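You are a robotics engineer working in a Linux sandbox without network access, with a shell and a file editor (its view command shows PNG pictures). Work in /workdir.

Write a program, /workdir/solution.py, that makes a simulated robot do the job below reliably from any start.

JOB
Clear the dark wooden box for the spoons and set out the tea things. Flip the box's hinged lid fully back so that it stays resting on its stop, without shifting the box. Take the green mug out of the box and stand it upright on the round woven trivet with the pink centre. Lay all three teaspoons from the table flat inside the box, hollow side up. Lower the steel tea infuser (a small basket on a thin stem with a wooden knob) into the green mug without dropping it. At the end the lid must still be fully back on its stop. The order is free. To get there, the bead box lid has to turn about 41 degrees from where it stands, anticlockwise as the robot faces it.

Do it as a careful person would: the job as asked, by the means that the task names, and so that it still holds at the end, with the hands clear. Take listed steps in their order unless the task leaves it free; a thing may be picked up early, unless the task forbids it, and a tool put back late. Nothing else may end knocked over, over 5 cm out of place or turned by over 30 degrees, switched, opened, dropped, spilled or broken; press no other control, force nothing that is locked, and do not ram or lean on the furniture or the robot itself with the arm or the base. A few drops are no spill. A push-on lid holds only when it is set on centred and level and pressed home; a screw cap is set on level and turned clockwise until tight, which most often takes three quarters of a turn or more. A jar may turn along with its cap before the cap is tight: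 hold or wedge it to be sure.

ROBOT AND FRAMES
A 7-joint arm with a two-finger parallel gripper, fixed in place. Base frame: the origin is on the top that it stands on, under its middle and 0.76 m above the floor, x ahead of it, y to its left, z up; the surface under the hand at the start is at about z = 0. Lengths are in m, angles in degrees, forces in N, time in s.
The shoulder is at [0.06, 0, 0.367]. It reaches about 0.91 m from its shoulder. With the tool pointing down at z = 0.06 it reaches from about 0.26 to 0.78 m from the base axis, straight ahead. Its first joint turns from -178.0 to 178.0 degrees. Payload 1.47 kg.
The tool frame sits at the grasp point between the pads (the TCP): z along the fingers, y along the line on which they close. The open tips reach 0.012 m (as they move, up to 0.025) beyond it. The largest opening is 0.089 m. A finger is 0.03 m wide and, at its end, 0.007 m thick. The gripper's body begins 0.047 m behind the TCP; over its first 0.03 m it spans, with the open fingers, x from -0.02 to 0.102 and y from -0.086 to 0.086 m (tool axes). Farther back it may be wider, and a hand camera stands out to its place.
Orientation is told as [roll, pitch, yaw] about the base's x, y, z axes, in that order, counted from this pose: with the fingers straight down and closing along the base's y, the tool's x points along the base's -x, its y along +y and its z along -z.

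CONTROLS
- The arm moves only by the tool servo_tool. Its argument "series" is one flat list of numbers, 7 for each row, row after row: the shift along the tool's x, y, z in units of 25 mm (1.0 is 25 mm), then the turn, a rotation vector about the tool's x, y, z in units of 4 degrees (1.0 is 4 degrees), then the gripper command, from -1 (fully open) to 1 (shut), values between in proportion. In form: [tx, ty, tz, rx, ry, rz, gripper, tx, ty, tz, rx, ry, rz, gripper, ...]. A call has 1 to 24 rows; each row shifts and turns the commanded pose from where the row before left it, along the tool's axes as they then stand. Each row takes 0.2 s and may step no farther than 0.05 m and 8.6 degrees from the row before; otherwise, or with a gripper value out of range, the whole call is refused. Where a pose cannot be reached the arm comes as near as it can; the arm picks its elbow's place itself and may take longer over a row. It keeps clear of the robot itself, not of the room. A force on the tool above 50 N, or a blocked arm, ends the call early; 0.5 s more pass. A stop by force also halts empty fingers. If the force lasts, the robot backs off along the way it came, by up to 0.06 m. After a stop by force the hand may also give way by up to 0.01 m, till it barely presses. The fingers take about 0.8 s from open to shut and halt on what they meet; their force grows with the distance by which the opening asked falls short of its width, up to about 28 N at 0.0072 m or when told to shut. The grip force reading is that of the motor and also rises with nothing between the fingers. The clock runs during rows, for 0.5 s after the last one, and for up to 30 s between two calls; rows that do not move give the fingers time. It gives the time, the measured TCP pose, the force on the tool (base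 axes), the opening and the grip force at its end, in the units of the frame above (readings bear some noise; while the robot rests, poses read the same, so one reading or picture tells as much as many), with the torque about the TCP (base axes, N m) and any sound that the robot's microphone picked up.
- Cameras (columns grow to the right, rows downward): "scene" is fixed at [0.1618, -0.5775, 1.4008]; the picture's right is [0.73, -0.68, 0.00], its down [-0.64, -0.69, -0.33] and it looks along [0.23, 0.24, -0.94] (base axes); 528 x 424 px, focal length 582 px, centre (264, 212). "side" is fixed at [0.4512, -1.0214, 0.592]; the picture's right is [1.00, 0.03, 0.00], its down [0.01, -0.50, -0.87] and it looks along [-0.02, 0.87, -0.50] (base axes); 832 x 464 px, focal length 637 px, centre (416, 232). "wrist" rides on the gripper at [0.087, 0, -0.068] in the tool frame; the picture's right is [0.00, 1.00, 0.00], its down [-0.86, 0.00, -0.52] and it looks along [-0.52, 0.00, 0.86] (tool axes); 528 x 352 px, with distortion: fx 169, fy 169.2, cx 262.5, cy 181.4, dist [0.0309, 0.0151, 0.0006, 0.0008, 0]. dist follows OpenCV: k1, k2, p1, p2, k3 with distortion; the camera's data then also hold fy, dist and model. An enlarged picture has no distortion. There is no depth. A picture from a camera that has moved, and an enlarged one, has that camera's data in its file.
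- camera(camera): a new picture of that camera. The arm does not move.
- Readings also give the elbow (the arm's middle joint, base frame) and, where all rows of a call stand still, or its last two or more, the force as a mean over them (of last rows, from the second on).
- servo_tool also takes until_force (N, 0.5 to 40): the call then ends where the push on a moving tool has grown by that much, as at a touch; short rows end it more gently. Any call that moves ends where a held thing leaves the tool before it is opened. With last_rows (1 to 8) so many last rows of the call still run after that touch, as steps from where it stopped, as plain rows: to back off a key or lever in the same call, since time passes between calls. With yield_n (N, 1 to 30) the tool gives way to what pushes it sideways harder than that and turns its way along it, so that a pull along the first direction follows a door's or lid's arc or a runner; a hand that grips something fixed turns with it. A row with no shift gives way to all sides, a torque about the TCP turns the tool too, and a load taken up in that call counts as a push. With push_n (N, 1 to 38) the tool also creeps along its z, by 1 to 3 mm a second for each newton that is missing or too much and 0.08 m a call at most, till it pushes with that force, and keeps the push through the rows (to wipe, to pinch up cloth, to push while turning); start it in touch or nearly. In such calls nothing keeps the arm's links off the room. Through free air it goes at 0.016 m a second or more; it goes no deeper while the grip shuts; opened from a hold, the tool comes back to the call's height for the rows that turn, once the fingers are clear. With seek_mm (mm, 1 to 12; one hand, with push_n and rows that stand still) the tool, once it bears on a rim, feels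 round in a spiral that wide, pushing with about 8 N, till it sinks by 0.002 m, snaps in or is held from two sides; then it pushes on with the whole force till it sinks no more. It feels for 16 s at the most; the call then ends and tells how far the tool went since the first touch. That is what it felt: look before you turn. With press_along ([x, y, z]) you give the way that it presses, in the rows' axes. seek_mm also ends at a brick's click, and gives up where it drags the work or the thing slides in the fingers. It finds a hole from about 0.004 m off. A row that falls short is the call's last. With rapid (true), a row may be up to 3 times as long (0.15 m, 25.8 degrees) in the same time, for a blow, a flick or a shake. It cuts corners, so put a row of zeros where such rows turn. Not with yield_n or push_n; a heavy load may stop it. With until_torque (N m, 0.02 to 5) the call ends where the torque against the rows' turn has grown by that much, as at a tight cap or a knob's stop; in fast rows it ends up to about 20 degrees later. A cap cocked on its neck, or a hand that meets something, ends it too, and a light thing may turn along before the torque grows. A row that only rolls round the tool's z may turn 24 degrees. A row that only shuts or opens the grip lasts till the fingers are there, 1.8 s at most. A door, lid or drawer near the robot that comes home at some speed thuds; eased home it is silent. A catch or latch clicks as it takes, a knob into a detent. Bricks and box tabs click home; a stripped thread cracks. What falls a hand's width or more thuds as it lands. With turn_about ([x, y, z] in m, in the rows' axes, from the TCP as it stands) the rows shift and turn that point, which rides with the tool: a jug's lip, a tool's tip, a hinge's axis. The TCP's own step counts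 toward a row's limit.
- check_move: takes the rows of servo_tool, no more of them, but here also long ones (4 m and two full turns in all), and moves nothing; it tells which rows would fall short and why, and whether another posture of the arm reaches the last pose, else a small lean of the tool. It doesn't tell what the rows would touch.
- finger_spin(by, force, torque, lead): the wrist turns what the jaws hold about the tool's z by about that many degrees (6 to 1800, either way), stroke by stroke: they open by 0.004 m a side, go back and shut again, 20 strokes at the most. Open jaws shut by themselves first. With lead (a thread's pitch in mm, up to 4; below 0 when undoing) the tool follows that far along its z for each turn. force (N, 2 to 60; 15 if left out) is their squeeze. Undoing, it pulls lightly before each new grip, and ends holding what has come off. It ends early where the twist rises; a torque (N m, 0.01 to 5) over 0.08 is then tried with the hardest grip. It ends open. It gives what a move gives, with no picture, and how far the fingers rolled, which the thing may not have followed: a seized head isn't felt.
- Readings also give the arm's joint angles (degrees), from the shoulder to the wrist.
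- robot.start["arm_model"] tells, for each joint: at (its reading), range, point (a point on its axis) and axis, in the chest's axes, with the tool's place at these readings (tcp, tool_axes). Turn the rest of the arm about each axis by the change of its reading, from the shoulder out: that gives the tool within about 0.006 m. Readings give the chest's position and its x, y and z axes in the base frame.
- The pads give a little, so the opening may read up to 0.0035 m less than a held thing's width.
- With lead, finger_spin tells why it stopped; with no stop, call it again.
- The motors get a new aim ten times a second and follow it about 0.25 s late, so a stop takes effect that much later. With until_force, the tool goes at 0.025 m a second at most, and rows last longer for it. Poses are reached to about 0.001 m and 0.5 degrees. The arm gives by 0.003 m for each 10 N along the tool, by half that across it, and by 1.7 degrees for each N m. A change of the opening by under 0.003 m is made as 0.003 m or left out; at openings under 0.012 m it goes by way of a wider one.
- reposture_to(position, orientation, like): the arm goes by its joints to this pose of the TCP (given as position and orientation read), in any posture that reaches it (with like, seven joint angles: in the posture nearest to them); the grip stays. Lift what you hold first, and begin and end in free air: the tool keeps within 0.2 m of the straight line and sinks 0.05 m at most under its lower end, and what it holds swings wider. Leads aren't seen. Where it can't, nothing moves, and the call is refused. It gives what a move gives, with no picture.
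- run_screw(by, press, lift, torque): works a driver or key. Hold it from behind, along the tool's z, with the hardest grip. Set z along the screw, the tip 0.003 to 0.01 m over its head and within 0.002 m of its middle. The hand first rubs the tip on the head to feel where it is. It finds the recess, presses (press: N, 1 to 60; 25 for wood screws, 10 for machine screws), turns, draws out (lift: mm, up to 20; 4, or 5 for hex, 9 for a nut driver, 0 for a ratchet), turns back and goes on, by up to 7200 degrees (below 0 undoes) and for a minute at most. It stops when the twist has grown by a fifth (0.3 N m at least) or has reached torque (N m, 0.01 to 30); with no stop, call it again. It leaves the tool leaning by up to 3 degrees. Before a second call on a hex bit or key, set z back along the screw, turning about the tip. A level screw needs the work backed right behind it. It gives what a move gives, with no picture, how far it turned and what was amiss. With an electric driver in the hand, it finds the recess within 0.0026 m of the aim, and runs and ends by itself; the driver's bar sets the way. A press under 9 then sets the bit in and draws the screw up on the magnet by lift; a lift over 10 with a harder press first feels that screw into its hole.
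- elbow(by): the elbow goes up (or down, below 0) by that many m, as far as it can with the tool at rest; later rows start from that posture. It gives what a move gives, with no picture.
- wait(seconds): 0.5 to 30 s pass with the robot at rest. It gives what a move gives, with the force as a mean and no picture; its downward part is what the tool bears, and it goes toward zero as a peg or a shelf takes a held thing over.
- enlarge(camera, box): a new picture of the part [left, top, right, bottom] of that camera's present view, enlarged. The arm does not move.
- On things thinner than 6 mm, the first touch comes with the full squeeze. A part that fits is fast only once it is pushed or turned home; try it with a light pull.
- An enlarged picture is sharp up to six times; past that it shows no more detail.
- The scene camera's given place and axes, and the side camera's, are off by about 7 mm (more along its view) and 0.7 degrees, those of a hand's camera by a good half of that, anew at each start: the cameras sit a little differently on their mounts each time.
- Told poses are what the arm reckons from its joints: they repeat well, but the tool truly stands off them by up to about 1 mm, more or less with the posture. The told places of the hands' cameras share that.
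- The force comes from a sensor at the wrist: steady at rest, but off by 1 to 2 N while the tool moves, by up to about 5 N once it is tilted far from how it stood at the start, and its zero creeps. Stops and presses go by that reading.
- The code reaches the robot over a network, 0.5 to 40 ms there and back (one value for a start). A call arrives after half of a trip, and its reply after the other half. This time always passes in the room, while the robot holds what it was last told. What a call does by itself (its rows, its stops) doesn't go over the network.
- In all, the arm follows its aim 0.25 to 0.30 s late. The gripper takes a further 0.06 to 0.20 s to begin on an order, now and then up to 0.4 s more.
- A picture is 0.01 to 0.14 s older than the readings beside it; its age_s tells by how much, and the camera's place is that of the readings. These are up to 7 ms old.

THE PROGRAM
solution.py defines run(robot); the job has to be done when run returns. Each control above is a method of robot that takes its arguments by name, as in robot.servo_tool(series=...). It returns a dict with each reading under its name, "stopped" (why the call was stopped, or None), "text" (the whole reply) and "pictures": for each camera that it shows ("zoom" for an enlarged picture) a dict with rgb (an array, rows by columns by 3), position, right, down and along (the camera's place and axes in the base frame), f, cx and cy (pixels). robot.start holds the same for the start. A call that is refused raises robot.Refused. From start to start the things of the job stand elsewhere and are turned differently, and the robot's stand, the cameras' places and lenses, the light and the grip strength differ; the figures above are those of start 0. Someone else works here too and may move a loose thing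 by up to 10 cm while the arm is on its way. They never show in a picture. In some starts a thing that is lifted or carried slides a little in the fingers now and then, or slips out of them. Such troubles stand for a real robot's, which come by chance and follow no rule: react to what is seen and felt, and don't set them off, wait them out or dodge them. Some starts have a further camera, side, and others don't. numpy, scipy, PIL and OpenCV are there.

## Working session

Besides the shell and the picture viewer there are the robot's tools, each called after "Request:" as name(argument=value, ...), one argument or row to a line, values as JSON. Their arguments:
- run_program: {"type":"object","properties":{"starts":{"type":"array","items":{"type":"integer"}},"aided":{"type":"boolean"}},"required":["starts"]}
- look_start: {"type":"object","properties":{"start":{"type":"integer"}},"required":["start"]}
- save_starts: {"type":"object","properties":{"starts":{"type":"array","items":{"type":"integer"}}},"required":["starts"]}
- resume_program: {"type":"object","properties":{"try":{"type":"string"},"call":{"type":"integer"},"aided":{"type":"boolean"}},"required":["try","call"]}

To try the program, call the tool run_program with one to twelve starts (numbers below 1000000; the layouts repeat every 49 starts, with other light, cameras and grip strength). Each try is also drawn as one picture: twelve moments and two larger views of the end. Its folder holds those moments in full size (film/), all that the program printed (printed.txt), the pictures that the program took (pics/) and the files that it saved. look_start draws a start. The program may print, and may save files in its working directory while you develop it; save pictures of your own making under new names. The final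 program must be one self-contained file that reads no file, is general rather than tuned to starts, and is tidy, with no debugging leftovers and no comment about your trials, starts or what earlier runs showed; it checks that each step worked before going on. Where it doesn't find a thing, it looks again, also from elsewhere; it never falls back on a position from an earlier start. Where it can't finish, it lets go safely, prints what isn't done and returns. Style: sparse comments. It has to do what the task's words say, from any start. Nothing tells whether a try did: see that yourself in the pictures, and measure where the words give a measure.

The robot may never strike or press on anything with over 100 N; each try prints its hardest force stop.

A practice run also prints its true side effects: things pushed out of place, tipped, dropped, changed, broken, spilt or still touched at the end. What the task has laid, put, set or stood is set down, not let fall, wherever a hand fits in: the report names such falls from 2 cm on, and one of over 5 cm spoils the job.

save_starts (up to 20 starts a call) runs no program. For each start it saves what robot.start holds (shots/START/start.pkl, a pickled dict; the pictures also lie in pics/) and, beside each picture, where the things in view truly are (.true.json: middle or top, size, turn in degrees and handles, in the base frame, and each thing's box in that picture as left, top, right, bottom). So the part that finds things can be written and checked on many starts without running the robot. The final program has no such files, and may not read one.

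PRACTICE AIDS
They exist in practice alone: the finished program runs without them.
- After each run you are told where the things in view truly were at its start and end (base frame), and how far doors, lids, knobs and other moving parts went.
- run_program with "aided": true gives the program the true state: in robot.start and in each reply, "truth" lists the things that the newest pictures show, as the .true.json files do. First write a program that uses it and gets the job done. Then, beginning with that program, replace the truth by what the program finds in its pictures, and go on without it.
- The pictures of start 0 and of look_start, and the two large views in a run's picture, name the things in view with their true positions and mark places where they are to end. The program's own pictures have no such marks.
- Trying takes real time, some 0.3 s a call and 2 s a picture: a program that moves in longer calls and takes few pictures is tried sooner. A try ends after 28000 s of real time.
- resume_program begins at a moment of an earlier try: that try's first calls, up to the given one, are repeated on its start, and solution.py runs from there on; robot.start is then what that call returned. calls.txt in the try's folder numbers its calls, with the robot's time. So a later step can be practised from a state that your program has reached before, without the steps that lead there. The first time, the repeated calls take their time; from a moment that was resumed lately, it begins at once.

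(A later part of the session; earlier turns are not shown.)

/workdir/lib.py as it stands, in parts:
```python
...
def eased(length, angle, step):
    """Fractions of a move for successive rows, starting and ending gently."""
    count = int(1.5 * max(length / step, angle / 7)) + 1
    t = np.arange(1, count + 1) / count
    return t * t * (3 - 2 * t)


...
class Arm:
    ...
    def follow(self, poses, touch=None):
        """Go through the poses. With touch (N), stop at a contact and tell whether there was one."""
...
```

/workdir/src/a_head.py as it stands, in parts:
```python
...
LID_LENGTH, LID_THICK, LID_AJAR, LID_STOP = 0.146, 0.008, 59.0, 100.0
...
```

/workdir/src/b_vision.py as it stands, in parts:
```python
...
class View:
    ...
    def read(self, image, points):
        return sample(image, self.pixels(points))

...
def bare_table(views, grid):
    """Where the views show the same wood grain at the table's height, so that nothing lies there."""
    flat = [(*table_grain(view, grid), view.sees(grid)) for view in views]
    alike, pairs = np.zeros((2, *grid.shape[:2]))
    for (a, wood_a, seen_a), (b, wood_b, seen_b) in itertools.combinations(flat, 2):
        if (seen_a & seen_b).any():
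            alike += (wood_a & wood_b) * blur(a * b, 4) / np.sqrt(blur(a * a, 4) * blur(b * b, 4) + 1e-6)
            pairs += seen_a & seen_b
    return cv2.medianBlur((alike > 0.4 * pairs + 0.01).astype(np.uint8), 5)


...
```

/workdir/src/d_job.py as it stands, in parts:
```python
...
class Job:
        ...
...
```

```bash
        """Take the lowest short way to the pose that keeps the hand and its load clear."""
        arm, points = self.arm, self.arm.points()
        a, b = station(arm.pose), station(pose)
        hang = -min((points @ R[2]).min() for R in (arm.R, pose[1]))
        ways = [[]]
        if self.box is not None:
            for x in (-0.21, 0.21):
                front, side, back = (station((p, pose[1]))[:2] for p in placed(self.box, [[x, y, 0] for y in (-0.16, -0.01, 0.2)])[0])
                ways += [[front], [side], [back], [side, back], [back, side]]
        routes = []
        for height, way, part in itertools.product((0.07, 0.135, 0.225, 0.28), ways, (0.5, 0, 1)):
            z = max(hang + height, min(a[2], b[2]))
            stops = [np.r_[a[:2], max(z, a[2]), a[3:]]] + [np.r_[w, z, a[3:] + part * (b - a)[3:]] for w in way]
            stops = np.array([a] + stops + [np.r_[b[:2], max(z, b[2]), b[3:]], b])
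            track = np.array([polar(*s[:3]) for u, v in zip(stops[1:-2], stops[2:-1]) for s in np.linspace(u, v, 8)])
            cost = np.linalg.norm(np.diff(track, axis=0), axis=1).sum() + 4 * z + 0.05 * len(way)
            if stops[:, 0].max() <= max(a[0], b[0], 0.7) and (way or part == 0.5):
                routes.append((cost + (z < hang + 0.13 and self.crosses_clutter(track)), stops))
        solids = self.solids(without)
        ends = clearance([arm.pose, pose], points, solids)
        for _, stops in sorted(routes, key=lambda r: r[0]):
            poses = sweep(stops, 0.03) or [pose]
            gone = np.array([[np.linalg.norm(p - end) for end in (arm.p, pose[0])] for p, _ in poses])
            if np.all(clearance(poses, points, solids) > np.minimum((ends + 0.1 * gone).min(1), 0.016) - 0.003):
                arm.follow(sweep(stops, 0.04 if arm.load is None else 0.03))
                return
        raise Setback('there is no clear way')

    def crosses_clutter(self, track):
        if self.room is None:
            return True
        known = [(track[0], 0.08), (track[-1], 0.14), (self.box, 0.17)] + [(spoon, 0.1) for spoon in self.loose]
        return any(room < 0.03 and all(apart(p, c) > r for c, r in known) for p, room in zip(track, self.room_at(track)))

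    def fly(self, pose):
        """Move the empty hand to a high pose."""
        arm = self.arm
        if arm.p[2] < LOOK_HEIGHT - 0.01:
            s = station(arm.pose)
            self.travel(pose_at(np.r_[np.clip(s[0], 0.27, 0.66), s[1], LOOK_HEIGHT, s[3], np.clip(s[4], 0, 20), 0]))
        arm.opening = FULL_GAP
        if arm.gap < FULL_GAP - 0.003:
            arm.grip(FULL_GAP)
        try:
            arm.jump(pose)
        except arm.robot.Refused:
            self.travel(pose)
        arm.line(pose)

    # ---- looking

    def survey(self, shift=0):
        views = []
        for s in SURVEY:
            self.fly(pose_at(s + [0, shift, 0, 0, 0, 0]))
            views.append(self.arm.look())
        return views

    def views_of(self, point, radius, without=()):
        """Pictures of a place from one viewpoint after another, and then of the whole table."""
        ring, options = point + arc(radius / 3, radius / 3, 0), []
        for k, shift in enumerate([(0, 0), (0, 0.1), (0, -0.1), (-0.13, 0), (0, 0.18), (0, -0.18)]):
            spot = point + turn('z', bearing(point)) @ [*shift, 0]
            reach = apart(spot, SHOULDER)
            pose = pose_at([np.clip(reach, 0.27, 0.62), bearing(spot), LOOK_HEIGHT, 0, 20 * (reach > 0.66), 0])
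            eye = pose[0] + pose[1] @ self.arm.eye
            hidden = np.any([s.hides(ring, eye) for s in self.tall(*without)] + [np.zeros(len(ring))], 0).mean()
            options.append((hidden + 0.03 * k, pose))
        for _, pose in sorted(options, key=lambda o: o[0])[:4]:
            self.fly(pose)
            yield self.arm.look(point, radius), point, radius - 0.04
        for view in self.survey(10):
            yield view, view.on_plane(np.array([0.5, 0.42]) * view.rgb.shape[1::-1], 0), 0.38

    def take_stock(self):
        views = []
        for shift in (0, 14, -14):
            views += self.survey(shift)
            seeds = green_spots(views, plane(*TABLE, 0.004, 0.06))
            box, score = max((find_box(views, seed, LID_AJAR) for seed in seeds), key=lambda f: f[1], default=(None, 0))
            if score > 0.27:
                break
        else:
            raise Setback('the box was not found')
        self.box = box
        middle = station((at(box, 0), aim(0)))
        for side in (100, -100):
            self.fly(pose_at([0.38, middle[1] + side / 10, LOOK_HEIGHT, side, 0, 0]))
            views.append(self.arm.look())
        self.arm.mount = calibrate(views, plane(*TABLE, 0.0015, 0))
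        self.box, _ = fit_box(views, box, LID_AJAR)
        self.room = cv2.distanceTransform(bare_table(views, plane(*TABLE, 0.002, 0)), cv2.DIST_L2, 5) * 0.002
        self.mug = find_mug(views, self.box, 0.06, BOX_FLOOR, self.tall())[0]
        middles = [(v, v.on_plane(np.array([0.5, 0.42]) * v.rgb.shape[1::-1], 0), 0.38) for v in views]
        self.loose = [p for p, score in distinct(sum((find_spoons(*m) for m in middles), []), 0.03)[:3] if score > 0.66]
        infusers = distinct(sum((find_infusers(*m) for m in middles), []), 0.03)
        trivets = find_trivet(views, plane(*TABLE, 0.004, TRIVET_TOP))
        self.infuser = infusers[0][0] if infusers and infusers[0][1] > 0.7 else None
        self.trivet = trivets[0][0] if trivets and trivets[0][1] > 0.3 else None

    def see_box(self, view, span=0.008):
        """Bring the box's place up to date from this picture; False if it isn't there."""
        others = self.tall('walls', 'lid')
        pose, score = fit_box([view], self.box, self.lid, others)
        if score < 0.27:
            pose, score = find_box([view], self.box, self.lid, (0.11, 0.11), self.box[2] + np.arange(-40, 41, 4))
        if score > 0.27:
            self.box = pose
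        return score > 0.27

    def look_in_box(self):
        for x, y, off in ((-0.05, -0.05, 0), (0, -0.04, -90), (-0.1, -0.1, 30), (0, -0.12, 0)):
            ahead = np.cos(np.radians(self.along_box() - self.box[2]))
            p = placed(self.box, [[x * ahead, y, LOOK_HEIGHT]])[0, 0]
            self.fly((p, aim(self.along_box() + off * ahead)))
            view = self.arm.look(at(self.box, 0.08), 0.18)
            self.lid = fit_lid([view], self.box, np.arange(0, 105, 1.0))
            if self.see_box(view):
                self.lid = fit_lid([view], self.box, np.arange(0, 105, 0.5))
                return view
        raise Setback('the box was not seen')

    def see_mug(self, view, near, span):
        for foot in sorted((BOX_FLOOR, TRIVET_TOP, 0.0), key=lambda f: f != self.mug_foot):
            pose, score, green = find_mug([view], near, span, foot, self.tall('mug', 'infuser'))
            on_trivet = self.trivet is not None and apart(pose, self.trivet) < 0.08
            if score > 0.27 and foot == (BOX_FLOOR if self.in_box(pose) else TRIVET_TOP if on_trivet else 0):
                if green < 0.2:
                    pose[2] = self.mug[2]
                self.mug, self.mug_foot = pose, foot
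                return True
        return False

    def find_mug(self):
        if self.in_box(self.mug) and self.see_mug(self.look_in_box(), self.box, 0.07):
            return
        for view, near, span in self.views_of(at(self.mug, 0.1), 0.16, ('mug', 'infuser')):
            spots = [near] + green_spots([view], plane(near, span + 0.04, 0.004, 0.07))
            if any(self.see_mug(view, spot, 0.06) for spot in spots):
                return
        raise Setback('the mug was not found standing')

    def see_trivet(self, view, near, span):
        found = find_trivet([view], plane(near, span, 0.003, TRIVET_TOP))
        if found and found[0][1] > 0.3:
            self.trivet = found[0][0]
            return True
        return False

    def find_trivet(self):
        near = self.box if self.trivet is None else self.trivet
        if not any(self.see_trivet(*shown) for shown in self.views_of(at(near, TRIVET_TOP), 0.18)):
            raise Setback('the trivet was not found')

    def find_infuser(self):
        near = self.box if self.infuser is None else self.infuser
        for shown in self.views_of(at(near, 0.06), 0.16, ('infuser',)):
            found = find_infusers(*shown)
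            if found and found[0][1] > 0.7:
                self.infuser, self.infuser_foot = found[0][0], 0.0
                return
        raise Setback('the infuser was not found standing')

    def find_spoon(self, near):
        """Look for the loose spoon nearest to near, and take it off the list of obstacles."""
        self.loose = [s for s in self.loose if apart(s, near) > 0.02]
        for view, middle, span in self.views_of(at(near, 0.008), 0.18):
            found = [p for p, score in find_spoons(view, middle, span) if score > 0.64 and not self.in_box(p)]
            self.loose = [s for s in self.loose if all(apart(s, p) > 0.03 for p in found)]
            found.sort(key=lambda p: apart(p, near))
            self.loose += found[1:]
            if found:
                return found[0]
        raise Setback('no loose spoon was found')

    def count_spoons(self):
        view = self.look_in_box()
        found = find_spoons(view, self.box, 0.06, BOX_FLOOR)
        score = spoon_score(view, BOX_FLOOR)
        found += [polish(score, *search(score, spoon, (0.012, 0.006, 6), (9, 7, 7))[:1], (0.002, 0.002, 2)) for spoon in self.laid]
        self.laid = [p for p, score in distinct(found, 0.012) if score > 0.45 and self.in_box(p)][:3]

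    # ---- taking and setting down

    def pick(self, grasp, hover, still_there, widths, solids, without=()):
        """Come above the grasp, make sure of the thing, close on it and lift it."""
        arm = self.arm
        if abs(arm.gap - grasp.gap) > 0.003:
            arm.grip(grasp.gap)
        self.travel(backed(grasp.pose, hover), without)
        if not still_there():
            raise Setback('the thing is no longer where it was')
        touched = arm.line(backed(grasp.pose, 0.006), 0.005, touch=4) or arm.line(grasp.pose, 0.002, touch=4)
        if touched and np.linalg.norm(arm.p - grasp.pose[0]) > 0.004:
            raise Setback('the hand met something on its way down')
        arm.grip(0.0)
        if not widths[0] < arm.gap < widths[1]:
            arm.grip(grasp.gap)
            raise Setback('the grip missed')
        arm.load = (skin(solids) - arm.p) @ arm.R

    def set_down(self, pose, gap, force, early=0.012):
        """Lower the load until it bears, open to gap, and tell how far above the aim that was."""
        arm = self.arm
        down = (pose[0] - arm.p) / np.linalg.norm(pose[0] - arm.p)
        touched = arm.line((pose[0] - down * 0.01, pose[1]), 0.005, force) or \
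            arm.line((pose[0] + down * 0.008, pose[1]), 0.0012, force)
        if not touched or arm.p[2] - pose[0][2] > early:
            raise Setback('the load did not come to rest where it should')
        arm.load = None
        arm.grip(gap)

    def free_spots(self, model, yaws, near, without):
        """Poses on bare table for a thing with these points, the roomiest first."""
        spots = [polar(r, b, 0)[:2] for r in np.arange(0.34, 0.6, 0.02) for b in np.arange(-75, 60, 3)]
        poses = np.array([[*spot, bearing(spot) + yaw] for spot in spots for yaw in yaws])
        points = placed(poses, model)
        room = self.room_at(points).min(1)
        poses, points, room = poses[room > 0.012], points[room > 0.012], room[room > 0.012]
        away = np.min([s.distance(points).min(1) for s in self.solids(without, LID_STOP)], 0)
        worth = np.minimum(room, 0.04) + np.minimum(away, 0.11) - 0.04 * np.linalg.norm(poses[:, :2] - near[:2], axis=1)
        return [poses[k] for k in np.argsort(-worth)[:60] if away[k] > 0.02 and not self.in_box(poses[k])]

    def recover(self):
        """After a setback, lay down whatever is held and draw the hand back."""
        arm = self.arm
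        if arm.load is not None:
            arm.line((arm.p + 0.03 * UP, arm.R))
            cloud = arm.load @ arm.R.T
            for spot in self.free_spots(cloud[::7] * [1, 1, 0], [0], arm.p, ()):
                pose = at(spot, -cloud[:, 2].min()), turn('z', spot[2]) @ arm.R
                if abs(station(pose)[3]) < 160 and approach_clearance(pose, 0.07, arm.points(), self.solids()) > 0.01:
                    self.travel((pose[0] + 0.06 * UP, pose[1]))
                    self.set_down(pose, min(arm.gap + 0.02, FULL_GAP), 3, 0.03)
                    break
            else:
                raise Setback('there is no room to set the load down')
        elif arm.gap < 0.004:
            arm.grip(0.014)
        if arm.p[2] < 0.2:
            arm.line(backed(arm.pose, 0.06))

    # ---- the lid

    def open_lid(self):
        arm = self.arm
        self.look_in_box()
        heading = self.along_box()
        ahead = np.cos(np.radians(heading - self.box[2]))

        def astride(angle, radius):
            point = HINGE + lid_axes(angle) @ [-0.05 * ahead, -radius, LID_THICK / 2]
            return placed(self.box, [point])[0, 0], aim(heading, 0, (90 - angle) * ahead)
        arm.grip(0.026)
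        self.travel(astride(self.lid, LID_LENGTH + 0.06))
        before = self.box
        if not self.see_box(arm.look(at(self.box, 0.07), 0.2)) or apart(before, self.box) > 0.005:
            raise Setback('the box is no longer where it was')
        self.box = before
        if arm.line(astride(self.lid, LID_LENGTH + 0.006), 0.005, touch=3):
            raise Setback('the hand met the lid')
        arm.follow([astride(self.lid + (LID_STOP - self.lid) * t, LID_LENGTH + 0.006) for t in eased(0, LID_STOP - self.lid, 1) for _ in range(1)])
        self.lid = LID_STOP
        arm.line(astride(LID_STOP, LID_LENGTH + 0.08))
        self.look_in_box()
        if not self.lid_is_open():
            raise Setback('the lid did not stay back')

    # ---- the mug

    def move_mug(self):
        arm = self.arm
        self.find_trivet()
        self.find_mug()
        mug, foot = self.mug, self.mug_foot
        solids = self.solids(('mug',)) + mug_solids(mug, foot)[1:]
        poses = [(at(mug, foot + 0.076), aim(bearing(mug) + off)) for off in range(-120, 121, 5)]
        pose = max(poses, key=lambda g: min(approach_clearance(g, MUG_HOVER, hand_points(FULL_GAP), solids), 0.015)
                   - 2e-5 * abs(station(g)[3]))
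        if approach_clearance(pose, MUG_HOVER, hand_points(FULL_GAP), solids) < 0.002:
            raise Setback('there is no room to take the mug')

        def still_there():
            return self.see_mug(arm.look(at(mug, foot + 0.08), 0.09), mug, 0.02) and apart(self.mug, mug) < 0.004
        self.pick(Grasp(pose, FULL_GAP), MUG_HOVER, still_there, (0.07, 0.083), mug_solids(mug, foot))
        arm.line((pose[0] + (0.07 - foot) * UP, pose[1]))
        for _ in range(3):
            before = self.trivet
            self.travel((at(before, pose[0][2] - foot + 0.07) - pose[1][:, 0] * 0.05, pose[1]), ('mug',))
            if self.see_trivet(arm.look(at(before, TRIVET_TOP), 0.15), before, 0.13) and apart(before, self.trivet) < 0.02:
                break
        rest = at(self.trivet, pose[0][2] - foot + TRIVET_TOP), pose[1]
        self.travel(backed(rest, 0.07 - TRIVET_TOP), ('mug',))
        self.set_down(rest, FULL_GAP, 2.5, 0.03)
        self.mug, self.mug_foot = np.array([*self.trivet[:2], mug[2]]), TRIVET_TOP
        arm.line(backed(arm.pose, MUG_HOVER))
        self.find_mug()

    # ---- the spoons

    def spoon_grasps(self, spoon, solids):
        """Ways to take the spoon that keep the hand clear, the plainest first."""
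        options = itertools.product((0, 180), (0, -10, 10, -20, 20), (0, 8, -8, 15, -15, 20, -20, 25, -25, 30, -30),
                                    (-0.008, -0.024, 0.004), (0.03, 0.018))

        def cost(flip, tilt, roll, along, gap):
            off = abs(wrap(spoon[2] + flip - bearing(spoon)))
            return off / 15 + 999 * (off > 160) + abs(tilt) + 1.5 * abs(roll) + 400 * abs(along + 0.008) + 5 * (gap < 0.03)
        for flip, tilt, roll, along, gap in sorted((o for o in options if cost(*o) < 70), key=lambda o: cost(*o)):
            pose = handle_grasp(spoon, 0, along, spoon[2] + flip, tilt, roll, gap, 0.001 if abs(roll) > 10 else 0.003)
            if approach_clearance(pose, SPOON_HOVER, hand_points(gap), solids) > 0.005:
                yield Grasp(pose, gap), (flip, tilt, roll, along)

    def spoon_slot(self, flip, tilt, along):
        """Where in the box the next spoon goes, and the tool's pose there."""
        heading = self.along_box()
        ahead = np.cos(np.radians(heading - self.box[2]))
        bowl_way = np.cos(np.radians(heading + flip - self.box[2]))
        box, laid = self.solids(('laid', 'loose')), [s for spoon in self.laid for s in spoon_solids(spoon, BOX_FLOOR)]
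        options = []
        for rank, (y, roll, shift) in enumerate([(-0.03, -8, 0.016), (0.02, 8, 0.016), (-0.005, 0, -0.016)]):
            for dx, dy in itertools.product((0, -shift, -2 * shift), (0, 0.003, -0.003)):
                spoon = np.array([*placed(self.box, [[(shift + dx) * bowl_way, y + dy, 0]])[0, 0, :2], heading + flip])
                pose = handle_grasp(spoon, BOX_FLOOR, along, heading, tilt, roll * ahead, 0.014, 0.002)
                if approach_clearance(pose, SPOON_HOVER, hand_points(0.014), box) < 0.005:
                    continue
                points = np.concatenate([skin(spoon_solids(spoon, BOX_FLOOR)), pose[0] + hand_points(0.014) @ pose[1].T])
                gap = min([s.distance(points).min() for s in laid] + [0.0])
                options.append((rank + 50 * abs(dx) + 150 * abs(dy) - 1500 * gap, spoon, pose))
        return min(options, key=lambda o: o[0])[1:] if options else None

    def move_spoon(self, near, to_box=True):
        """Take a spoon to the box, or to open table if the hand must lean too far for the box."""
        arm = self.arm
        spoon = self.find_spoon(near)
        try:
            options = itertools.islice(self.spoon_grasps(spoon, self.solids()), 60)
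            grasp, (flip, tilt, roll, along) = next(
                ((g, how) for g, how in options if arm.reaches([backed(g.pose, SPOON_HOVER), g.pose])), (None, [0] * 4))
            if grasp is None:
                raise Setback('there is no way to take the spoon')

            def still_there():
                score = spoon_score(arm.look(at(spoon, 0.008), 0.1), 0.0)
                now, fit = polish(score, spoon, (0.005, 0.005, 4))
                return fit > 0.4 and abs(local(spoon, at(now, 0))[1]) < 0.005
            self.pick(grasp, SPOON_HOVER, still_there, (0.003, 0.012), spoon_solids(spoon))
            arm.line(backed(grasp.pose, SPOON_HOVER))
            if to_box and abs(roll) < 10 and self.spoon_slot(flip, tilt, along):
                self.lay_in_box(flip, tilt, along)
            else:
                self.park_spoon(spoon, grasp)
        except Setback:
            self.loose.append(np.array([*(spoon if arm.p[2] > 0.2 else arm.p)[:2], spoon[2]]))
            raise

    def lay_in_box(self, flip, tilt, along):
        arm = self.arm
        for _ in range(3):
            before = self.box
            self.travel(backed(self.spoon_slot(flip, tilt, along)[1], SPOON_HOVER))
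            if not self.see_box(arm.look(at(self.box, 0.04), 0.2)):
                raise Setback('the box was not seen')
            if apart(before, self.box) < 0.004:
                self.box = before
                break
        spoon, pose = self.spoon_slot(flip, tilt, along)
        arm.line(backed(pose, SPOON_HOVER - 0.005))
        self.set_down(pose, 0.014, 2.5)
        arm.line(backed(pose, SPOON_HOVER), 0.012)
        self.laid.append(spoon)
        self.count_spoons()

    def park_spoon(self, spoon, grasp):
        arm = self.arm
        hold = local(spoon, grasp.pose[0]), turn('z', -spoon[2]) @ grasp.pose[1]
        yaws = wrap(spoon[2] - bearing(spoon)) + np.array([0, 30, -30, 60, -60, 90, -90])
        for spot in self.free_spots(np.concatenate(spoon_outline(0, 0))[::3], yaws, spoon, ()):
            pose = placed(spot, [hold[0]])[0, 0], turn('z', spot[2]) @ hold[1]
            if abs(station(pose)[3]) < 120 and approach_clearance(pose, SPOON_HOVER, hand_points(0.018), self.solids()) > 0.012:
                self.travel(backed(pose, SPOON_HOVER))
                self.set_down(pose, 0.018, 2.5)
                arm.line(backed(pose, SPOON_HOVER))
                self.loose.append(spot)
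                return
        raise Setback('there is no room to lay the spoon aside')

    def lay_spoon(self):
        def crowding(spoon):
            return -min([apart(spoon, s) for s in self.loose if s is not spoon] + [0.1]) + 0.01 * apart(spoon, self.box)
        self.move_spoon(min(self.loose, key=crowding) if self.loose else self.box)

    def spoon_behind_lid(self):
        for spoon in self.loose:
            costs = []
            for lid in (self.lid, LID_STOP):
                _, (_, tilt, roll, _) = next(self.spoon_grasps(spoon, self.solids(('loose', 'base'), lid)), (None, [99] * 4))
                costs.append(abs(tilt) + abs(roll))
            if costs[1] > max(costs[0], 9):
                return spoon
        return None

    # ---- the infuser

    def knob_grasps(self, solids, spare):
        knob, reach = at(self.infuser, KNOB_HEIGHT), apart(self.infuser, SHOULDER)
        least = np.clip((reach - 0.67) * 260, 0, 45)
        options = itertools.product((0, 20, -20, 40, -40, 65, -65, 90, -90), (least, least + 8, least + 20))
        for off, tilt in sorted(options, key=lambda o: abs(o[0]) / 5 + o[1]):
            R = aim(bearing(knob) + off, tilt)
            pose = knob - R[:, 2] * 0.01, R
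            if (least == 0 or abs(off) <= 40) and approach_clearance(pose, KNOB_HOVER, hand_points(0.045), solids) > spare:
                yield Grasp(pose, 0.045)

    def infuser_behind_lid(self):
        return self.infuser is not None and next(self.knob_grasps(self.solids(('infuser',), LID_STOP), 0.015), None) is None

    def take_infuser(self):
        """Lift the infuser by its knob; gives the hold as the tool's pose over the basket's foot."""
        arm = self.arm
        self.find_infuser()
        place = self.infuser
        grasp = next((g for g in self.knob_grasps(self.solids(('infuser',)), 0.008)
                      if arm.reaches([backed(g.pose, KNOB_HOVER), g.pose])), None)
        if grasp is None:
            raise Setback('there is no way to take the infuser')

        def still_there():
            now, fit = polish(infuser_score(arm.look(at(place, 0.07), 0.08), place), place, (0.005, 0.005, 0))
            return fit > 0.4 and apart(now, place) < 0.006
        self.pick(grasp, KNOB_HOVER, still_there, (0.01, 0.021), infuser_solids(place))
        hold = arm.p - at(place, 0), arm.R
        arm.line((arm.p + 0.02 * UP, arm.R))
        return hold

    def over(self, place, foot, hold, spin):
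        return at(place, foot) + turn('z', spin) @ hold[0], turn('z', spin) @ hold[1]

    def park_infuser(self):
        arm = self.arm
        hold = self.take_infuser()
        solids = self.solids(('infuser',))
        for spot in self.free_spots(arc(0.02, 0.02, 0.01, count=9), [0], self.infuser, ('infuser',)):
            pose = self.over(spot, 0, hold, bearing(spot) - bearing(self.infuser))
            if approach_clearance(pose, KNOB_HOVER, hand_points(0.045), solids) > 0.02:
                self.travel((pose[0] + 0.03 * UP, pose[1]), ('infuser',))
                self.infuser = spot
                self.set_down(pose, 0.045, 2)
                arm.line(backed(arm.pose, KNOB_HOVER))
                return self.find_infuser()
        raise Setback('there is no room to set the infuser aside')

    def lower_infuser(self):
        arm = self.arm
        self.find_mug()
        hold = self.take_infuser()
        spin = bearing(self.mug) - bearing(self.infuser)
        above = self.mug_foot + MUG_HEIGHT + 0.025
        for _ in range(3):
            before = self.mug
            self.travel(self.over(before, above, hold, spin), ('infuser',))
            if not self.see_mug(arm.look(at(before, above - 0.03), 0.16), before, 0.11):
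                raise Setback('the mug was not seen')
            if apart(before, self.mug) < 0.004:
                break
        arm.line(self.over(self.mug, above - 0.005, hold, spin))
        self.set_down(self.over(self.mug, self.mug_foot + 0.006, hold, spin), 0.045, 2, 0.03)
        self.infuser, self.infuser_foot = self.mug, self.mug_foot + 0.006
        arm.line(backed(arm.pose, KNOB_HOVER))

    # ---- the whole

    def steps(self):
        """What is left to do and can be done now, in order."""
        if not self.lid_is_open():
            if self.infuser_behind_lid():
                yield 'set the infuser clear of the lid', self.park_infuser
            spoon = self.spoon_behind_lid()
            if spoon is not None:
                yield 'lay a spoon clear of the lid', lambda: self.move_spoon(spoon, to_box=False)
            yield 'open the lid', self.open_lid
            return
        if not self.mug_is_set():
            yield 'stand the mug on the trivet', self.move_mug
        if len(self.laid) < 3 and not self.in_box(self.mug):
            yield f'lay spoon {len(self.laid) + 1} in the box', self.lay_spoon
        if self.mug_is_set() and not self.infuser_is_in():
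            yield 'lower the infuser into the mug', self.lower_infuser

    def work(self):
        self.take_stock()
        if self.infuser is None:
            self.find_infuser()
        tries = Counter()
        while True:
            name, step = next(((n, s) for n, s in self.steps() if tries[n] < 6), (None, None))
            if step is None:
                break
            tries[name] += 1
            try:
                step()
            except Setback as trouble:
                print(f'{name}: {trouble}')
                self.recover()
        self.count_spoons()


def run(robot):
    job = Job(robot)
    job.work()
    print('left to do:', [name for name, _ in job.steps()])
E
python - <<'E'
b=open('/workdir/src/b_vision.py').read()
b=b.replace("def find_box(views, near, lid, span=(0.06, 0.03)):","def find_box(views, near, lid, span=(0.06, 0.03), yaws=range(0, 360, 4)):").replace("    for yaw in range(0, 360, 4):","    for yaw in yaws:").replace(", of near; turned any way.",", of near.")
open('/workdir/src/b_vision.py','w').write(b)
E
cat > src/z_debug.py <<'E'


# ======== development only
import pickle as _pk, time as _t, traceback as _tb
_log = open('log.txt', 'w', buffering=1)
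_state = dict(clock=0.0, truth={}, n=0, pics=[])
def _f(x):
    if isinstance(x, np.ndarray): return str(np.round(x, 4).tolist()) if x.size < 8 else f'<{x.shape}>'
    if isinstance(x, (float, np.floating)): return f'{x:.3f}'
    if isinstance(x, (list, tuple)): return '[' + ' '.join(_f(y) for y in x[:5]) + ']'
    if isinstance(x, View): return f'V{x.n}'
    return str(x)[:60]
def _L(*a): print(f"{_state['clock']:6.1f} #{_state['n']}", *a, file=_log)
class _Robot:
    def __init__(s, r): s.r = r; s.start = r.start; s.Refused = r.Refused
    def __getattr__(s, k):
        def call(**a):
            t = _t.time(); _state['n'] += 1
            try: r = getattr(s.r, k)(**a)
            except s.Refused as e:
                _L('  .', k, 'REFUSED', e); raise
            _state['clock'] = r.get('clock', _state['clock'])
            if 'position' in r:
                _L('  .', k, len(a.get('series', [])) // 7, a.get('until_force', ''), r['position'], r['orientation'], 'F', r['force'], r['wrist_torque'], 'gap', r['finger_gap'], 'q', r['joint angles'], r['stopped'] or '', r.get('sound', ''), r.get('sounds', ''), f'{_t.time() - t:.1f}s')
                extra = set(r) - {'position', 'orientation', 'force', 'wrist_torque', 'finger_gap', 'grasp_force', 'joint angles', 'elbow', 'clock', 'stopped', 'text', 'pictures', 'truth', 'chest position', 'chest axes'}
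                if extra: _L('  . EXTRA', {e: r[e] for e in extra})
            elif k == 'check_move': _L('  .', k, r['text'][:150])
            if k == 'enlarge':
                _state['last'] = dict(pic=r['pictures']['zoom'], truth=r.get('truth'), call=_state['n'])
                for q in r.get('truth') or []:
                    if q['name'] in ('teaspoon', 'mug', 'filled tea infuser', 'round weaving', 'bead box', 'bead box lid'):
                        key = (q['name'], tuple(q.get('centre', q.get('top'))), q.get('yaw'), q.get('tilt'))
                        if key not in _state['truth']:
                            _state['truth'][key] = 1; _L('  T', *key, q.get('now', ''), q.get('foot_top_z', ''))
            return r
        return call
_look = Arm.look
def look(s, *a, **k):
    v = _look(s, *a, **k); v.n = len(_state['pics'])
    _state['pics'].append(dict(_state['last'], p=s.p, R=s.R, gap=s.gap, mount=s.mount)); _L('  look', v.n)
    return v
Arm.look = look
def _wrap(holder, name, show=True):
    fn = holder[name] if isinstance(holder, dict) else getattr(holder, name)
    def w(*a, **k):
        if not isinstance(holder, dict): _L('>', name)
        r = fn(*a, **k)
        if r is not None: _L('  =', name, _f(r))
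        return r
    if isinstance(holder, dict): holder[name] = w
    else: setattr(holder, name, w)
for _n in ('find_spoons', 'find_infusers', 'find_trivet', 'find_mug', 'fit_box', 'fit_lid', 'calibrate'): _wrap(globals(), _n)
for _n in ('open_lid', 'move_mug', 'move_spoon', 'park_spoon', 'lay_in_box', 'park_infuser', 'lower_infuser', 'recover', 'pick', 'set_down'): _wrap(Job, _n)
_cs = Job.count_spoons
def cs(s):
    r = _cs(s); _L('  laid', [_f(np.r_[local(s.box, at(p, 0))[:2], wrap(p[2] - s.box[2])]) for p in s.laid]); return r
Job.count_spoons = cs
_si = Setback.__init__
def si(s, *a): _L('!!', *a); _si(s, *a)
Setback.__init__ = si
_run = run
def run(robot):
    t = _t.time()
    try: _run(_Robot(robot))
    except Exception:
        _L(_tb.format_exc()); print(_tb.format_exc()[-300:])
    _pk.dump(_state['pics'], open('pics.pkl', 'wb')); print(f"clock {_state['clock']} real {_t.time() - t:.0f} cpu {_t.process_time():.0f}")
E
cat > mk.sh <<'E'
cd /workdir && cat src/a_head.py src/b_vision.py src/c_arm.py src/d_job.py > lib.py
if [ "$1" = final ]; then cp lib.py solution.py; else cat lib.py src/z_debug.py > solution.py; fi
python -m py_compile solution.py
E
sh mk.sh; python t7.py >/dev/null; python - <<'E'
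from lib import *
print(hand_points(0.03).shape)
print(station((np.array([.5,.1,.2]),aim(30,10,5))), station(pose_at([.4,-30,.2,100,-10,20])))
print(lid_axes(59)@[0,-1,0], lid_axes(59)@[0,0,1], aim(0,0,31)[:,2])
E
```

```text
(928, 3)
[ 0.45122057 12.80426607  0.2        17.19573393 10.          5.        ] [  0.4 -30.    0.2 100.  -10.   20. ]
[ 0.         -0.51503807  0.8571673 ] [0.         0.8571673  0.51503807] [ 0.          0.51503807 -0.8571673 ]
```

View /workdir/v/m.png

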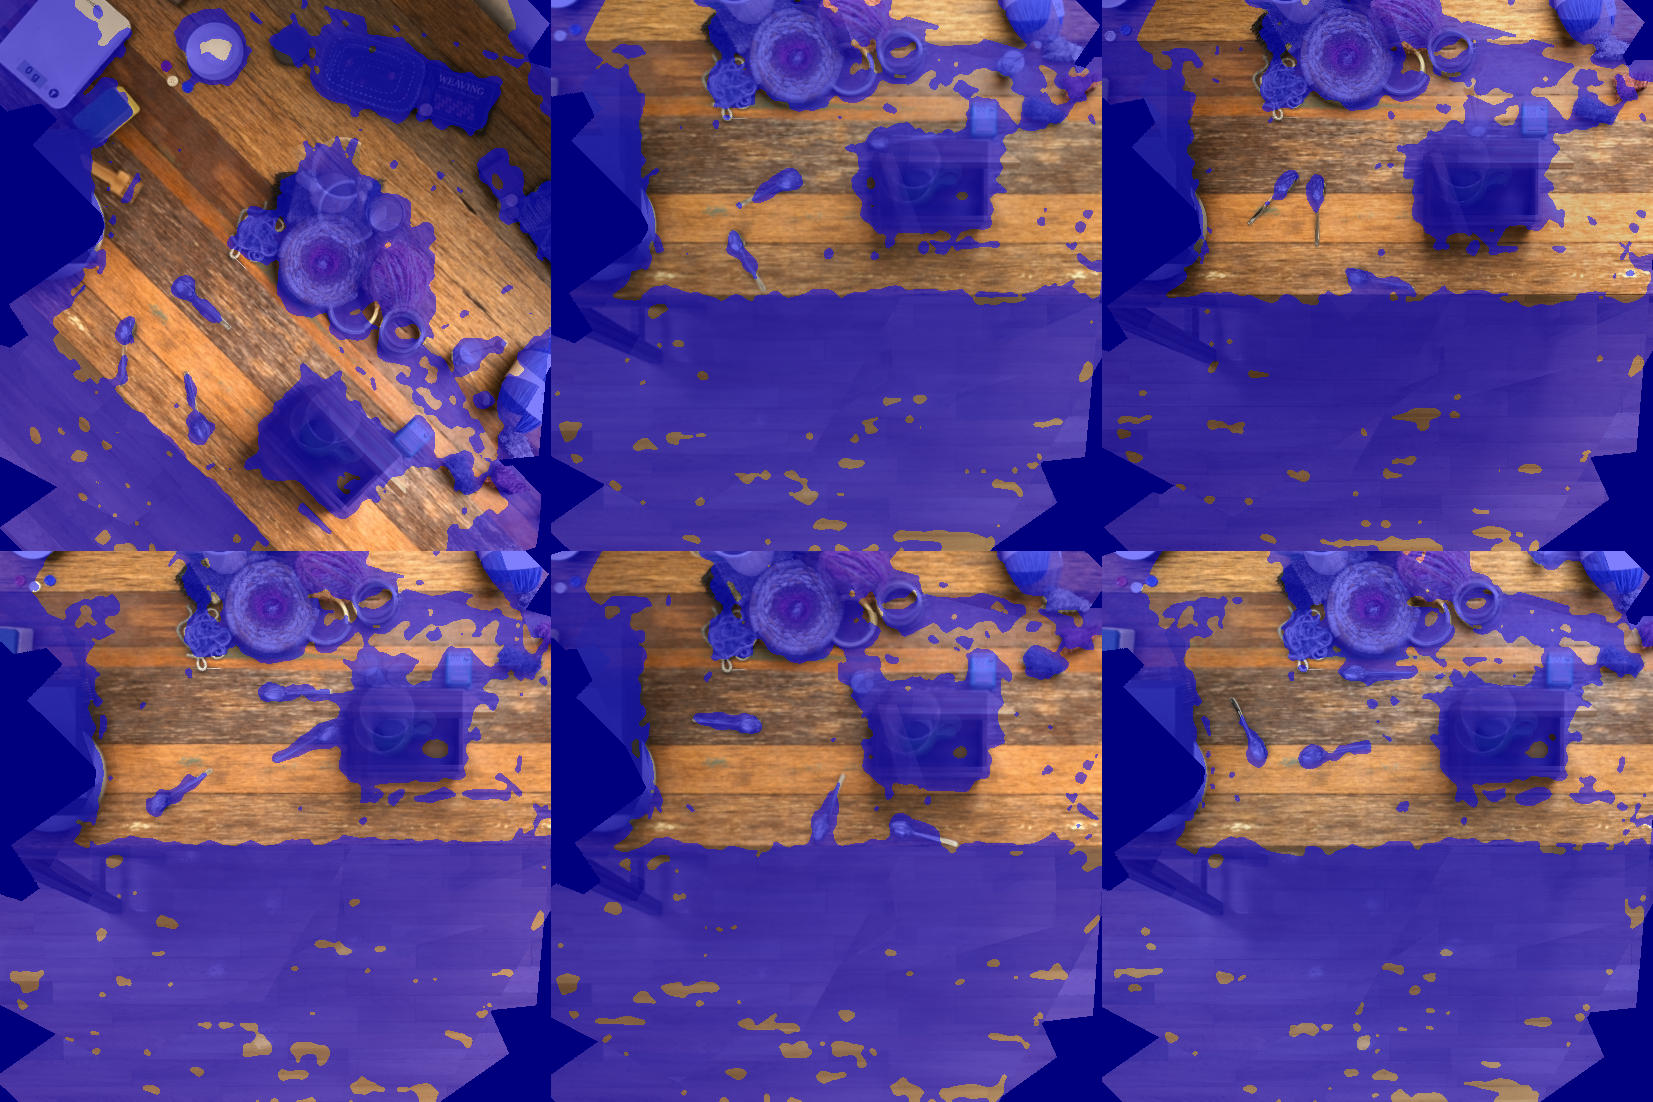

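```bash
cd /workdir && python - <<'E'
d=open('src/d_job.py').read()
d=d.replace("""        arm.follow([astride(self.lid + (LID_STOP - self.lid) * t, LID_LENGTH + 0.006) for t in eased(0, LID_STOP - self.lid, 1) for _ in range(1)])
""","""        swing = LID_STOP - self.lid
        arm.follow([astride(self.lid + swing * t, LID_LENGTH + 0.006) for t in eased(np.radians(swing) * LID_LENGTH, swing, 0.007)])
""")
open('src/d_job.py','w').write(d)
E
sed -i 's/astype(np.uint8), 5)/astype(np.uint8), 7)/' src/b_vision.py; sh mk.sh
```

```text
(no output)
```

Request:
run_program(
  starts=[0],
  aided=true,
)

```text
start 0: the program ran to its end; ended at 253 s after 160 calls; force stops 0; side effects: none; picture: runs/008_start0/film.png
truly, at the start (base frame, m): bead box lid middle [0.569, -0.421, 0.124], turned to 58.6 degrees (shut 0.0, open 100.0); mug middle [0.546, -0.44, 0.054], turned -45.0 degrees; round weaving middle [0.547, -0.071, 0.021], turned -45.0 degrees; teaspoon middle [0.291, -0.359, 0.007], turned -74.0 degrees; bead box top [0.545, -0.445, 0.006], turned -45.0 degrees; teaspoon middle [0.156, -0.255, 0.007], turned 80.0 degrees; teaspoon middle [0.31, -0.16, 0.007], turned 137.0 degrees; filled tea infuser middle [0.82, -0.261, 0.07], turned -59.0 degrees; tea bag tag middle [0.509, 0.082, 0.063], turned to 1.2 degrees (shut -35.0, open 35.0); cream mug middle [0.548, 0.079, 0.061], turned -45.0 degrees; blue-grey yarn middle [0.403, 0.001, 0.005]; thick speckled yarn middle [0.399, -0.032, 0.007]; long speckled yarn middle [0.422, -0.018, 0.006]; charcoal yarn middle [0.414, -0.022, 0.004]; short speckled yarn middle [0.429, -0.027, 0.005]; slate yarn middle [0.411, -0.027, 0.003]
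truly, at the end (base frame, m): bead box lid middle [0.608, -0.382, 0.132], turned to 100.0 degrees (shut 0.0, open 100.0); mug middle [0.547, -0.09, 0.071], turned -45.0 degrees; round weaving middle [0.547, -0.071, 0.019], turned -46.0 degrees; teaspoon middle [0.537, -0.478, 0.013], turned -45.0 degrees; bead box top [0.545, -0.445, 0.006], turned -45.0 degrees; teaspoon middle [0.156, -0.255, 0.007], turned 80.0 degrees; teaspoon middle [0.548, -0.417, 0.013], turned 132.0 degrees; filled tea infuser middle [0.525, -0.076, 0.099], turned -49.0 degrees; bead box middle [0.545, -0.445, 0.028], turned -45.0 degrees; count key middle [0.706, -0.439, 0.02], slid to -0.0 (shut 0.0, open 0.003); row counter middle [0.718, -0.428, 0.01], turned -45.0 degrees; red clear key middle [0.741, -0.425, 0.02], slid to -0.0 (shut 0.0, open 0.003); ten-centimetre embroidery hoop middle [0.606, -0.165, 0.005], turned 114.0 degrees; ten-centimetre embroidery hoop outer ring middle [0.61, -0.163, 0.005], turned 114.0 degrees; smallest embroidery hoop middle [0.702, -0.214, 0.014], turned 55.0 degrees; smallest embroidery hoop outer ring middle [0.705, -0.217, 0.014], turned 55.0 degrees
truly, parts that move: bead box lid turns from 0 (shut) to 100 (open) degrees: 58.6 at the start, 58.6 to 100 on the way, 100 at the end; tea bag tag turns from -35 (shut) to 35 (open) degrees: 1.2 at the start, 0.6 to 1.2 on the way, 0.6 at the end; warmer power key slides from 0 (shut) to 2 (open) mm: -0 at the start, -0 to -0 on the way, -0 at the end; smallest embroidery hoop screw turns from 0 (shut) to 360 (open) degrees: 0 at the start, 0 to 0 on the way, 0 at the end; ten-centimetre embroidery hoop screw turns from 0 (shut) to 360 (open) degrees: 0 at the start, 0 to 0 on the way, 0 at the end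; pattern book cover turns from 0 (shut) to 175 (open) degrees: -0 at the start, -0 to -0 on the way, -0 at the end; small spray bottle trigger turns from 0 (shut) to 20 (open) degrees: -0 at the start, -0 to -0 on the way, -0 at the end; count key slides from 0 (shut) to 3 (open) mm: -0 at the start, -0 to -0 on the way, -0 at the end
lay spoon 3 in the box: the grip missed
left to do: ['lay spoon 3 in the box']
clock 252.7 real 296 cpu 19
```

```bash
cd /workdir && cat > lg.sh <<'E'
# usage: lg.sh run  (high-level log)
grep -v '  \. \|  look \|  T \|= fit_' runs/$1*/log.txt | cut -c1-${2:-170}
E
sh lg.sh 008 | sed -n '14,200p' | grep -v "find_infusers\|^ *[0-9.]* #[0-9]* > pick" | tail -60; tail -45 runs/008*/log.txt | cut -c1-230
```

```text
  44.7 #36   = find_spoons [[[0.2895, -0.3594, -72.562] 0.931] [[0.1554, -0.2517, 80.8099] 0.919] [[0.3087, -0.1583, 136.1901] 0.912] [[0.3491, 0.0057, -48.1818] 0.281] [
  44.7 #36   = find_trivet [[[0.5397, -0.0773, 0.0] 0.792] [[0.7, -0.1246, 0.0] -0.181]]
  44.7 #36 > open_lid
  74.4 #50 > move_mug
  78.6 #53   = find_trivet [[[0.5405, -0.0769, 0.0] 0.757]]
  81.2 #56   = find_mug [[0.533, -0.4273, -46.0] 0.461 0.542]
  84.2 #58   = find_mug [[0.5326, -0.4268, -50.0] 0.375 0.539]
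 101.7 #65   = find_trivet [[[0.5402, -0.0771, 0.0] 0.803]]
 103.2 #66 > set_down
 115.6 #74   = find_mug [[0.53, -0.0763, -42.0] 0.411 0.662]
 115.6 #74 > move_spoon
 119.5 #77   = find_spoons [[[0.1552, -0.253, 83.0537] 0.969] [[0.2893, -0.3565, -74.0] 0.945] [[0.4198, -0.3192, -40.6983] 0.363] [[0.4156, -0.1519, -40.1281] 0.359] [[0
 132.0 #85 > lay_in_box
 136.8 #88 > set_down
 152.2 #97   = find_spoons [[[0.5241, -0.4679, -45.0083] 0.687] [[0.5352, -0.4755, 138.3099] 0.456] [[0.611, -0.3927, 140.5] 0.414] [[0.6368, -0.4196, 141.6901] 0.375] [[
 152.2 #97   laid ['[0.0029, -0.0309, -0.0]', '[0.0161, -0.0285, -176.6818]']
 152.2 #97 > move_spoon
 155.7 #100   = find_spoons [[[0.1545, -0.2548, 82.0] 0.982] [[0.3087, -0.1605, 136.9463] 0.904] [[0.4424, -0.101, 131.5] 0.362] [[0.4292, 0.0766, -51.9835] 0.313] [[0.40
 168.0 #108 !! the grip missed
 168.0 #108 > recover
 169.5 #109 > move_spoon
 175.2 #114   = find_spoons [[[0.1551, -0.2547, 82.3099] 0.962] [[0.3551, -0.117, 137.1198] 0.881] [[0.4434, -0.1019, 131.5] 0.393] [[0.4675, -0.0579, 131.8099] 0.288] [[
 187.6 #122 > lay_in_box
 193.9 #125 > set_down
 209.8 #134   = find_spoons [[[0.5464, -0.4137, 131.5] 0.801] [[0.5254, -0.4692, -44.5] 0.699] [[0.5792, -0.4545, -50.4463] 0.467] [[0.5372, -0.4787, 139.0537] 0.464] [[0
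 209.8 #134   laid ['[-0.0199, 0.023, 176.3483]', '[0.0044, -0.031, 0.2946]', '[0.0322, 0.0172, -5.5979]']
 209.8 #134 > lower_infuser
 214.4 #137   = find_mug [[0.5297, -0.0763, -42.0] 0.426 0.663]
 232.9 #150   = find_mug [[0.5304, -0.0763, -42.0] 0.403 0.540]
 233.9 #151 > set_down
 252.7 #160   = find_spoons [[[0.5456, -0.4139, 130.6198] 0.751] [[0.527, -0.4712, -44.8719] 0.718] [[0.6026, -0.3822, -46.6198] 0.382] [[0.5794, -0.3603, -49.6281] 0.329
 252.7 #160   laid ['[-0.0203, 0.0227, 175.6591]', '[0.0068, -0.0308, 0.031]']
 216.7 #141   . check_move every row is in reach
 216.7 #141 > pick
 218.4 #142   . servo_tool 2  [0.6466, -0.2015, 0.3003] [0.0, 20.0, 160.9] F [0.2, -0.3, -0.3] [0.03, 0.01, 0.0] gap 0.0447 q [-34.5, 17.8, 16.9, 106.5, -8.5, 36.6, 5.8]    1.2s
 218.4 #142   . EXTRA {"joints allow a turn about the tool's z of": [180.0, -210.0], 'mean force': [0.21, -0.3, -0.27]}
 220.4 #143   . servo_tool 7  [0.7769, -0.2448, 0.198] [-0.2, 34.6, 161.2] F [-0.2, -0.5, 0.0] [0.04, -0.05, 0.06] gap 0.0447 q [-26.6, 47.1, 8.7, 85.0, -16.7, 14.1, 11.1]    1.9s
 220.4 #143   . EXTRA {"joints allow a turn about the tool's z of": [210.0, -210.0]}
 220.4 #144   look 32
 223.7 #145   . servo_tool 13 4 [0.8091, -0.2583, 0.1429] [0.3, 34.4, 161.1] F [-0.3, -1.4, -0.6] [0.1, -0.04, 0.08] gap 0.0447 q [-24.6, 60.4, 7.3, 70.1, -16.2, 15.8, 10.3]    3.3s
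 223.7 #145   . EXTRA {"joints allow a turn about the tool's z of": [210.0, -210.0]}
 224.9 #146   . servo_tool 3 4 [0.8139, -0.258, 0.1401] [0.2, 34.4, 161.1] F [-0.2, -0.9, -0.6] [0.08, -0.06, 0.08] gap 0.0447 q [-24.4, 61.8, 7.5, 68.1, -16.0, 16.4, 10.1]    0.9s
 224.9 #146   . EXTRA {"joints allow a turn about the tool's z of": [200.0, -210.0]}
 226.4 #147   . servo_tool 2  [0.8142, -0.2584, 0.1398] [-0.3, 34.6, 160.9] F [0.2, -1.0, -0.2] [0.08, 0.0, 0.05] gap 0.0155 q [-24.7, 61.9, 7.9, 68.1, -15.9, 16.0, 9.8]    1.5s
 226.4 #147   . EXTRA {"joints allow a turn about the tool's z of": [200.0, -210.0], 'mean force': [0.09, -0.89, -0.34]}
 227.5 #148   . servo_tool 2  [0.8143, -0.2581, 0.1599] [-0.4, 34.6, 160.9] F [0.0, -0.9, -1.0] [0.09, -0.06, 0.06] gap 0.0155 q [-25.0, 59.6, 8.3, 69.0, -15.6, 17.6, 9.5]    1.0s
 227.5 #148   . EXTRA {"joints allow a turn about the tool's z of": [200.0, -210.0]}
 232.9 #149   . servo_tool 24  [0.5246, -0.0754, 0.2825] [0.1, 34.6, 170.7] F [0.1, -0.6, -0.9] [0.06, -0.02, 0.04] gap 0.0155 q [-25.3, -11.2, 19.4, 152.3, 18.8, 4.0, -14.1]    5.5s
 232.9 #149   . EXTRA {"joints allow a turn about the tool's z of": [230.0, -230.0]}
 232.9 #150   T filled tea infuser (0.53, -0.077, 0.213) -50.0 1  [0.142, 0.283]
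 232.9 #150   look 33
 232.9 #150   = find_mug [[0.5304, -0.0763, -42.0] 0.403 0.540]
 233.9 #151   . servo_tool 1  [0.5251, -0.0748, 0.2771] [-0.3, 34.5, 170.9] F [-0.5, -0.5, -1.0] [0.06, -0.08, 0.04] gap 0.0155 q [-23.3, -10.2, 17.7, 152.4, 20.5, 3.1, -16.1]    0.8s
 233.9 #151   . EXTRA {"joints allow a turn about the tool's z of": [230.0, -230.0]}
 233.9 #151 > set_down
 238.4 #152   . servo_tool 20 2 [0.5262, -0.0744, 0.1782] [-0.4, 34.8, 170.6] F [-0.1, -1.1, -0.7] [0.11, -0.03, 0.07] gap 0.0155 q [18.4, 12.9, -19.6, 132.3, 138.8, -1.5, -129.2]    5.0s
 238.4 #152   . EXTRA {"joints allow a turn about the tool's z of": [350.0, -100.0]}
 240.8 #153   . servo_tool 15 2 [0.5257, -0.075, 0.1699] [-0.5, 34.8, 170.6] F [-0.2, -1.0, -0.5] [0.11, -0.07, 0.09] gap 0.0155 q [20.3, 14.3, -22.0, 132.3, 140.9, 0.1, -131.0] stopped in row 9: the force on the tool changed by a
 240.8 #153   . EXTRA {"joints allow a turn about the tool's z of": [350.0, -130.0], 'stopped in row 9': "the force on the tool changed by as much as was asked; the commanded pose now lies on the row's line, as far along as the to
 242.2 #154   . servo_tool 2  [0.5257, -0.075, 0.1699] [-0.5, 34.8, 170.6] F [-0.3, -1.0, -0.5] [0.1, -0.09, 0.08] gap 0.0447 q [20.3, 14.3, -22.0, 132.3, 140.9, 0.1, -131.0]    3.2s
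 242.2 #154   . EXTRA {"joints allow a turn about the tool's z of": [350.0, -130.0], 'mean force': [-0.28, -0.92, -0.55]}
 244.0 #155   . servo_tool 6  [0.4855, -0.0688, 0.2256] [-0.1, 34.6, 170.8] F [0.0, -0.6, -0.4] [0.07, -0.04, 0.04] gap 0.0447 q [21.6, -2.8, -16.1, 146.9, 102.6, -9.1, -91.0]    1.9s
 244.0 #155   . EXTRA {"joints allow a turn about the tool's z of": [340.0, -330.0]}
 247.0 #156   . servo_tool 4  [0.4854, -0.0687, 0.3008] [0.2, 20.3, 170.7] F [0.2, -0.3, 0.0] [0.03, 0.03, 0.01] gap 0.0447 q [-62.9, -29.0, 52.9, 144.9, 38.4, 38.2, -27.9]    2.7s
 247.0 #156   . EXTRA {"joints allow a turn about the tool's z of": [220.0, -170.0]}
 248.5 #157   . servo_tool 2  [0.4856, -0.0686, 0.3009] [0.2, 20.3, 170.8] F [0.0, -0.4, -0.4] [0.04, -0.02, 0.01] gap 0.0884 q [-62.9, -28.9, 52.8, 144.8, 38.3, 38.2, -27.8]    1.0s
 248.5 #157   . EXTRA {"joints allow a turn about the tool's z of": [220.0, -170.0], 'mean force': [0.0, -0.34, -0.38]}
 251.2 #158   . reposture_to 0  [0.474, -0.4429, 0.3007] [-0.1, 0.1, 135.2] F [0.1, -0.4, -0.5] [0.05, 0.02, 0.0] gap 0.0884 q [-46.0, 27.8, -1.3, 83.8, 0.8, 68.3, -2.6]    1.8s
 252.7 #159   . servo_tool 1  [0.4736, -0.4455, 0.2988] [-0.1, 0.1, 135.2] F [0.0, -0.4, 0.0] [0.06, 0.0, 0.0] gap 0.0884 q [-46.1, 28.2, -1.4, 83.6, 0.9, 68.2, -2.8]    1.2s
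 252.7 #159   . EXTRA {"joints allow a turn about the tool's z of": [190.0, -190.0]}
 252.7 #160   T filled tea infuser (0.525, -0.076, 0.099) -49.0 5  [0.026, 0.171]
 252.7 #160   look 34
 252.7 #160   = fit_lid 104.000
 252.7 #160   = fit_box [[0.5439, -0.4443, 314.9607] 0.489]
 252.7 #160   = fit_lid 104.000
 252.7 #160   = find_spoons [[[0.5456, -0.4139, 130.6198] 0.751] [[0.527, -0.4712, -44.8719] 0.718] [[0.6026, -0.3822, -46.6198] 0.382] [[0.5794, -0.3603, -49.6281] 0.329] [[0.4525, -0.2703, -57.3719] 0.312]]
 252.7 #160   laid ['[-0.0203, 0.0227, 175.6591]', '[0.0068, -0.0308, 0.031]']
```

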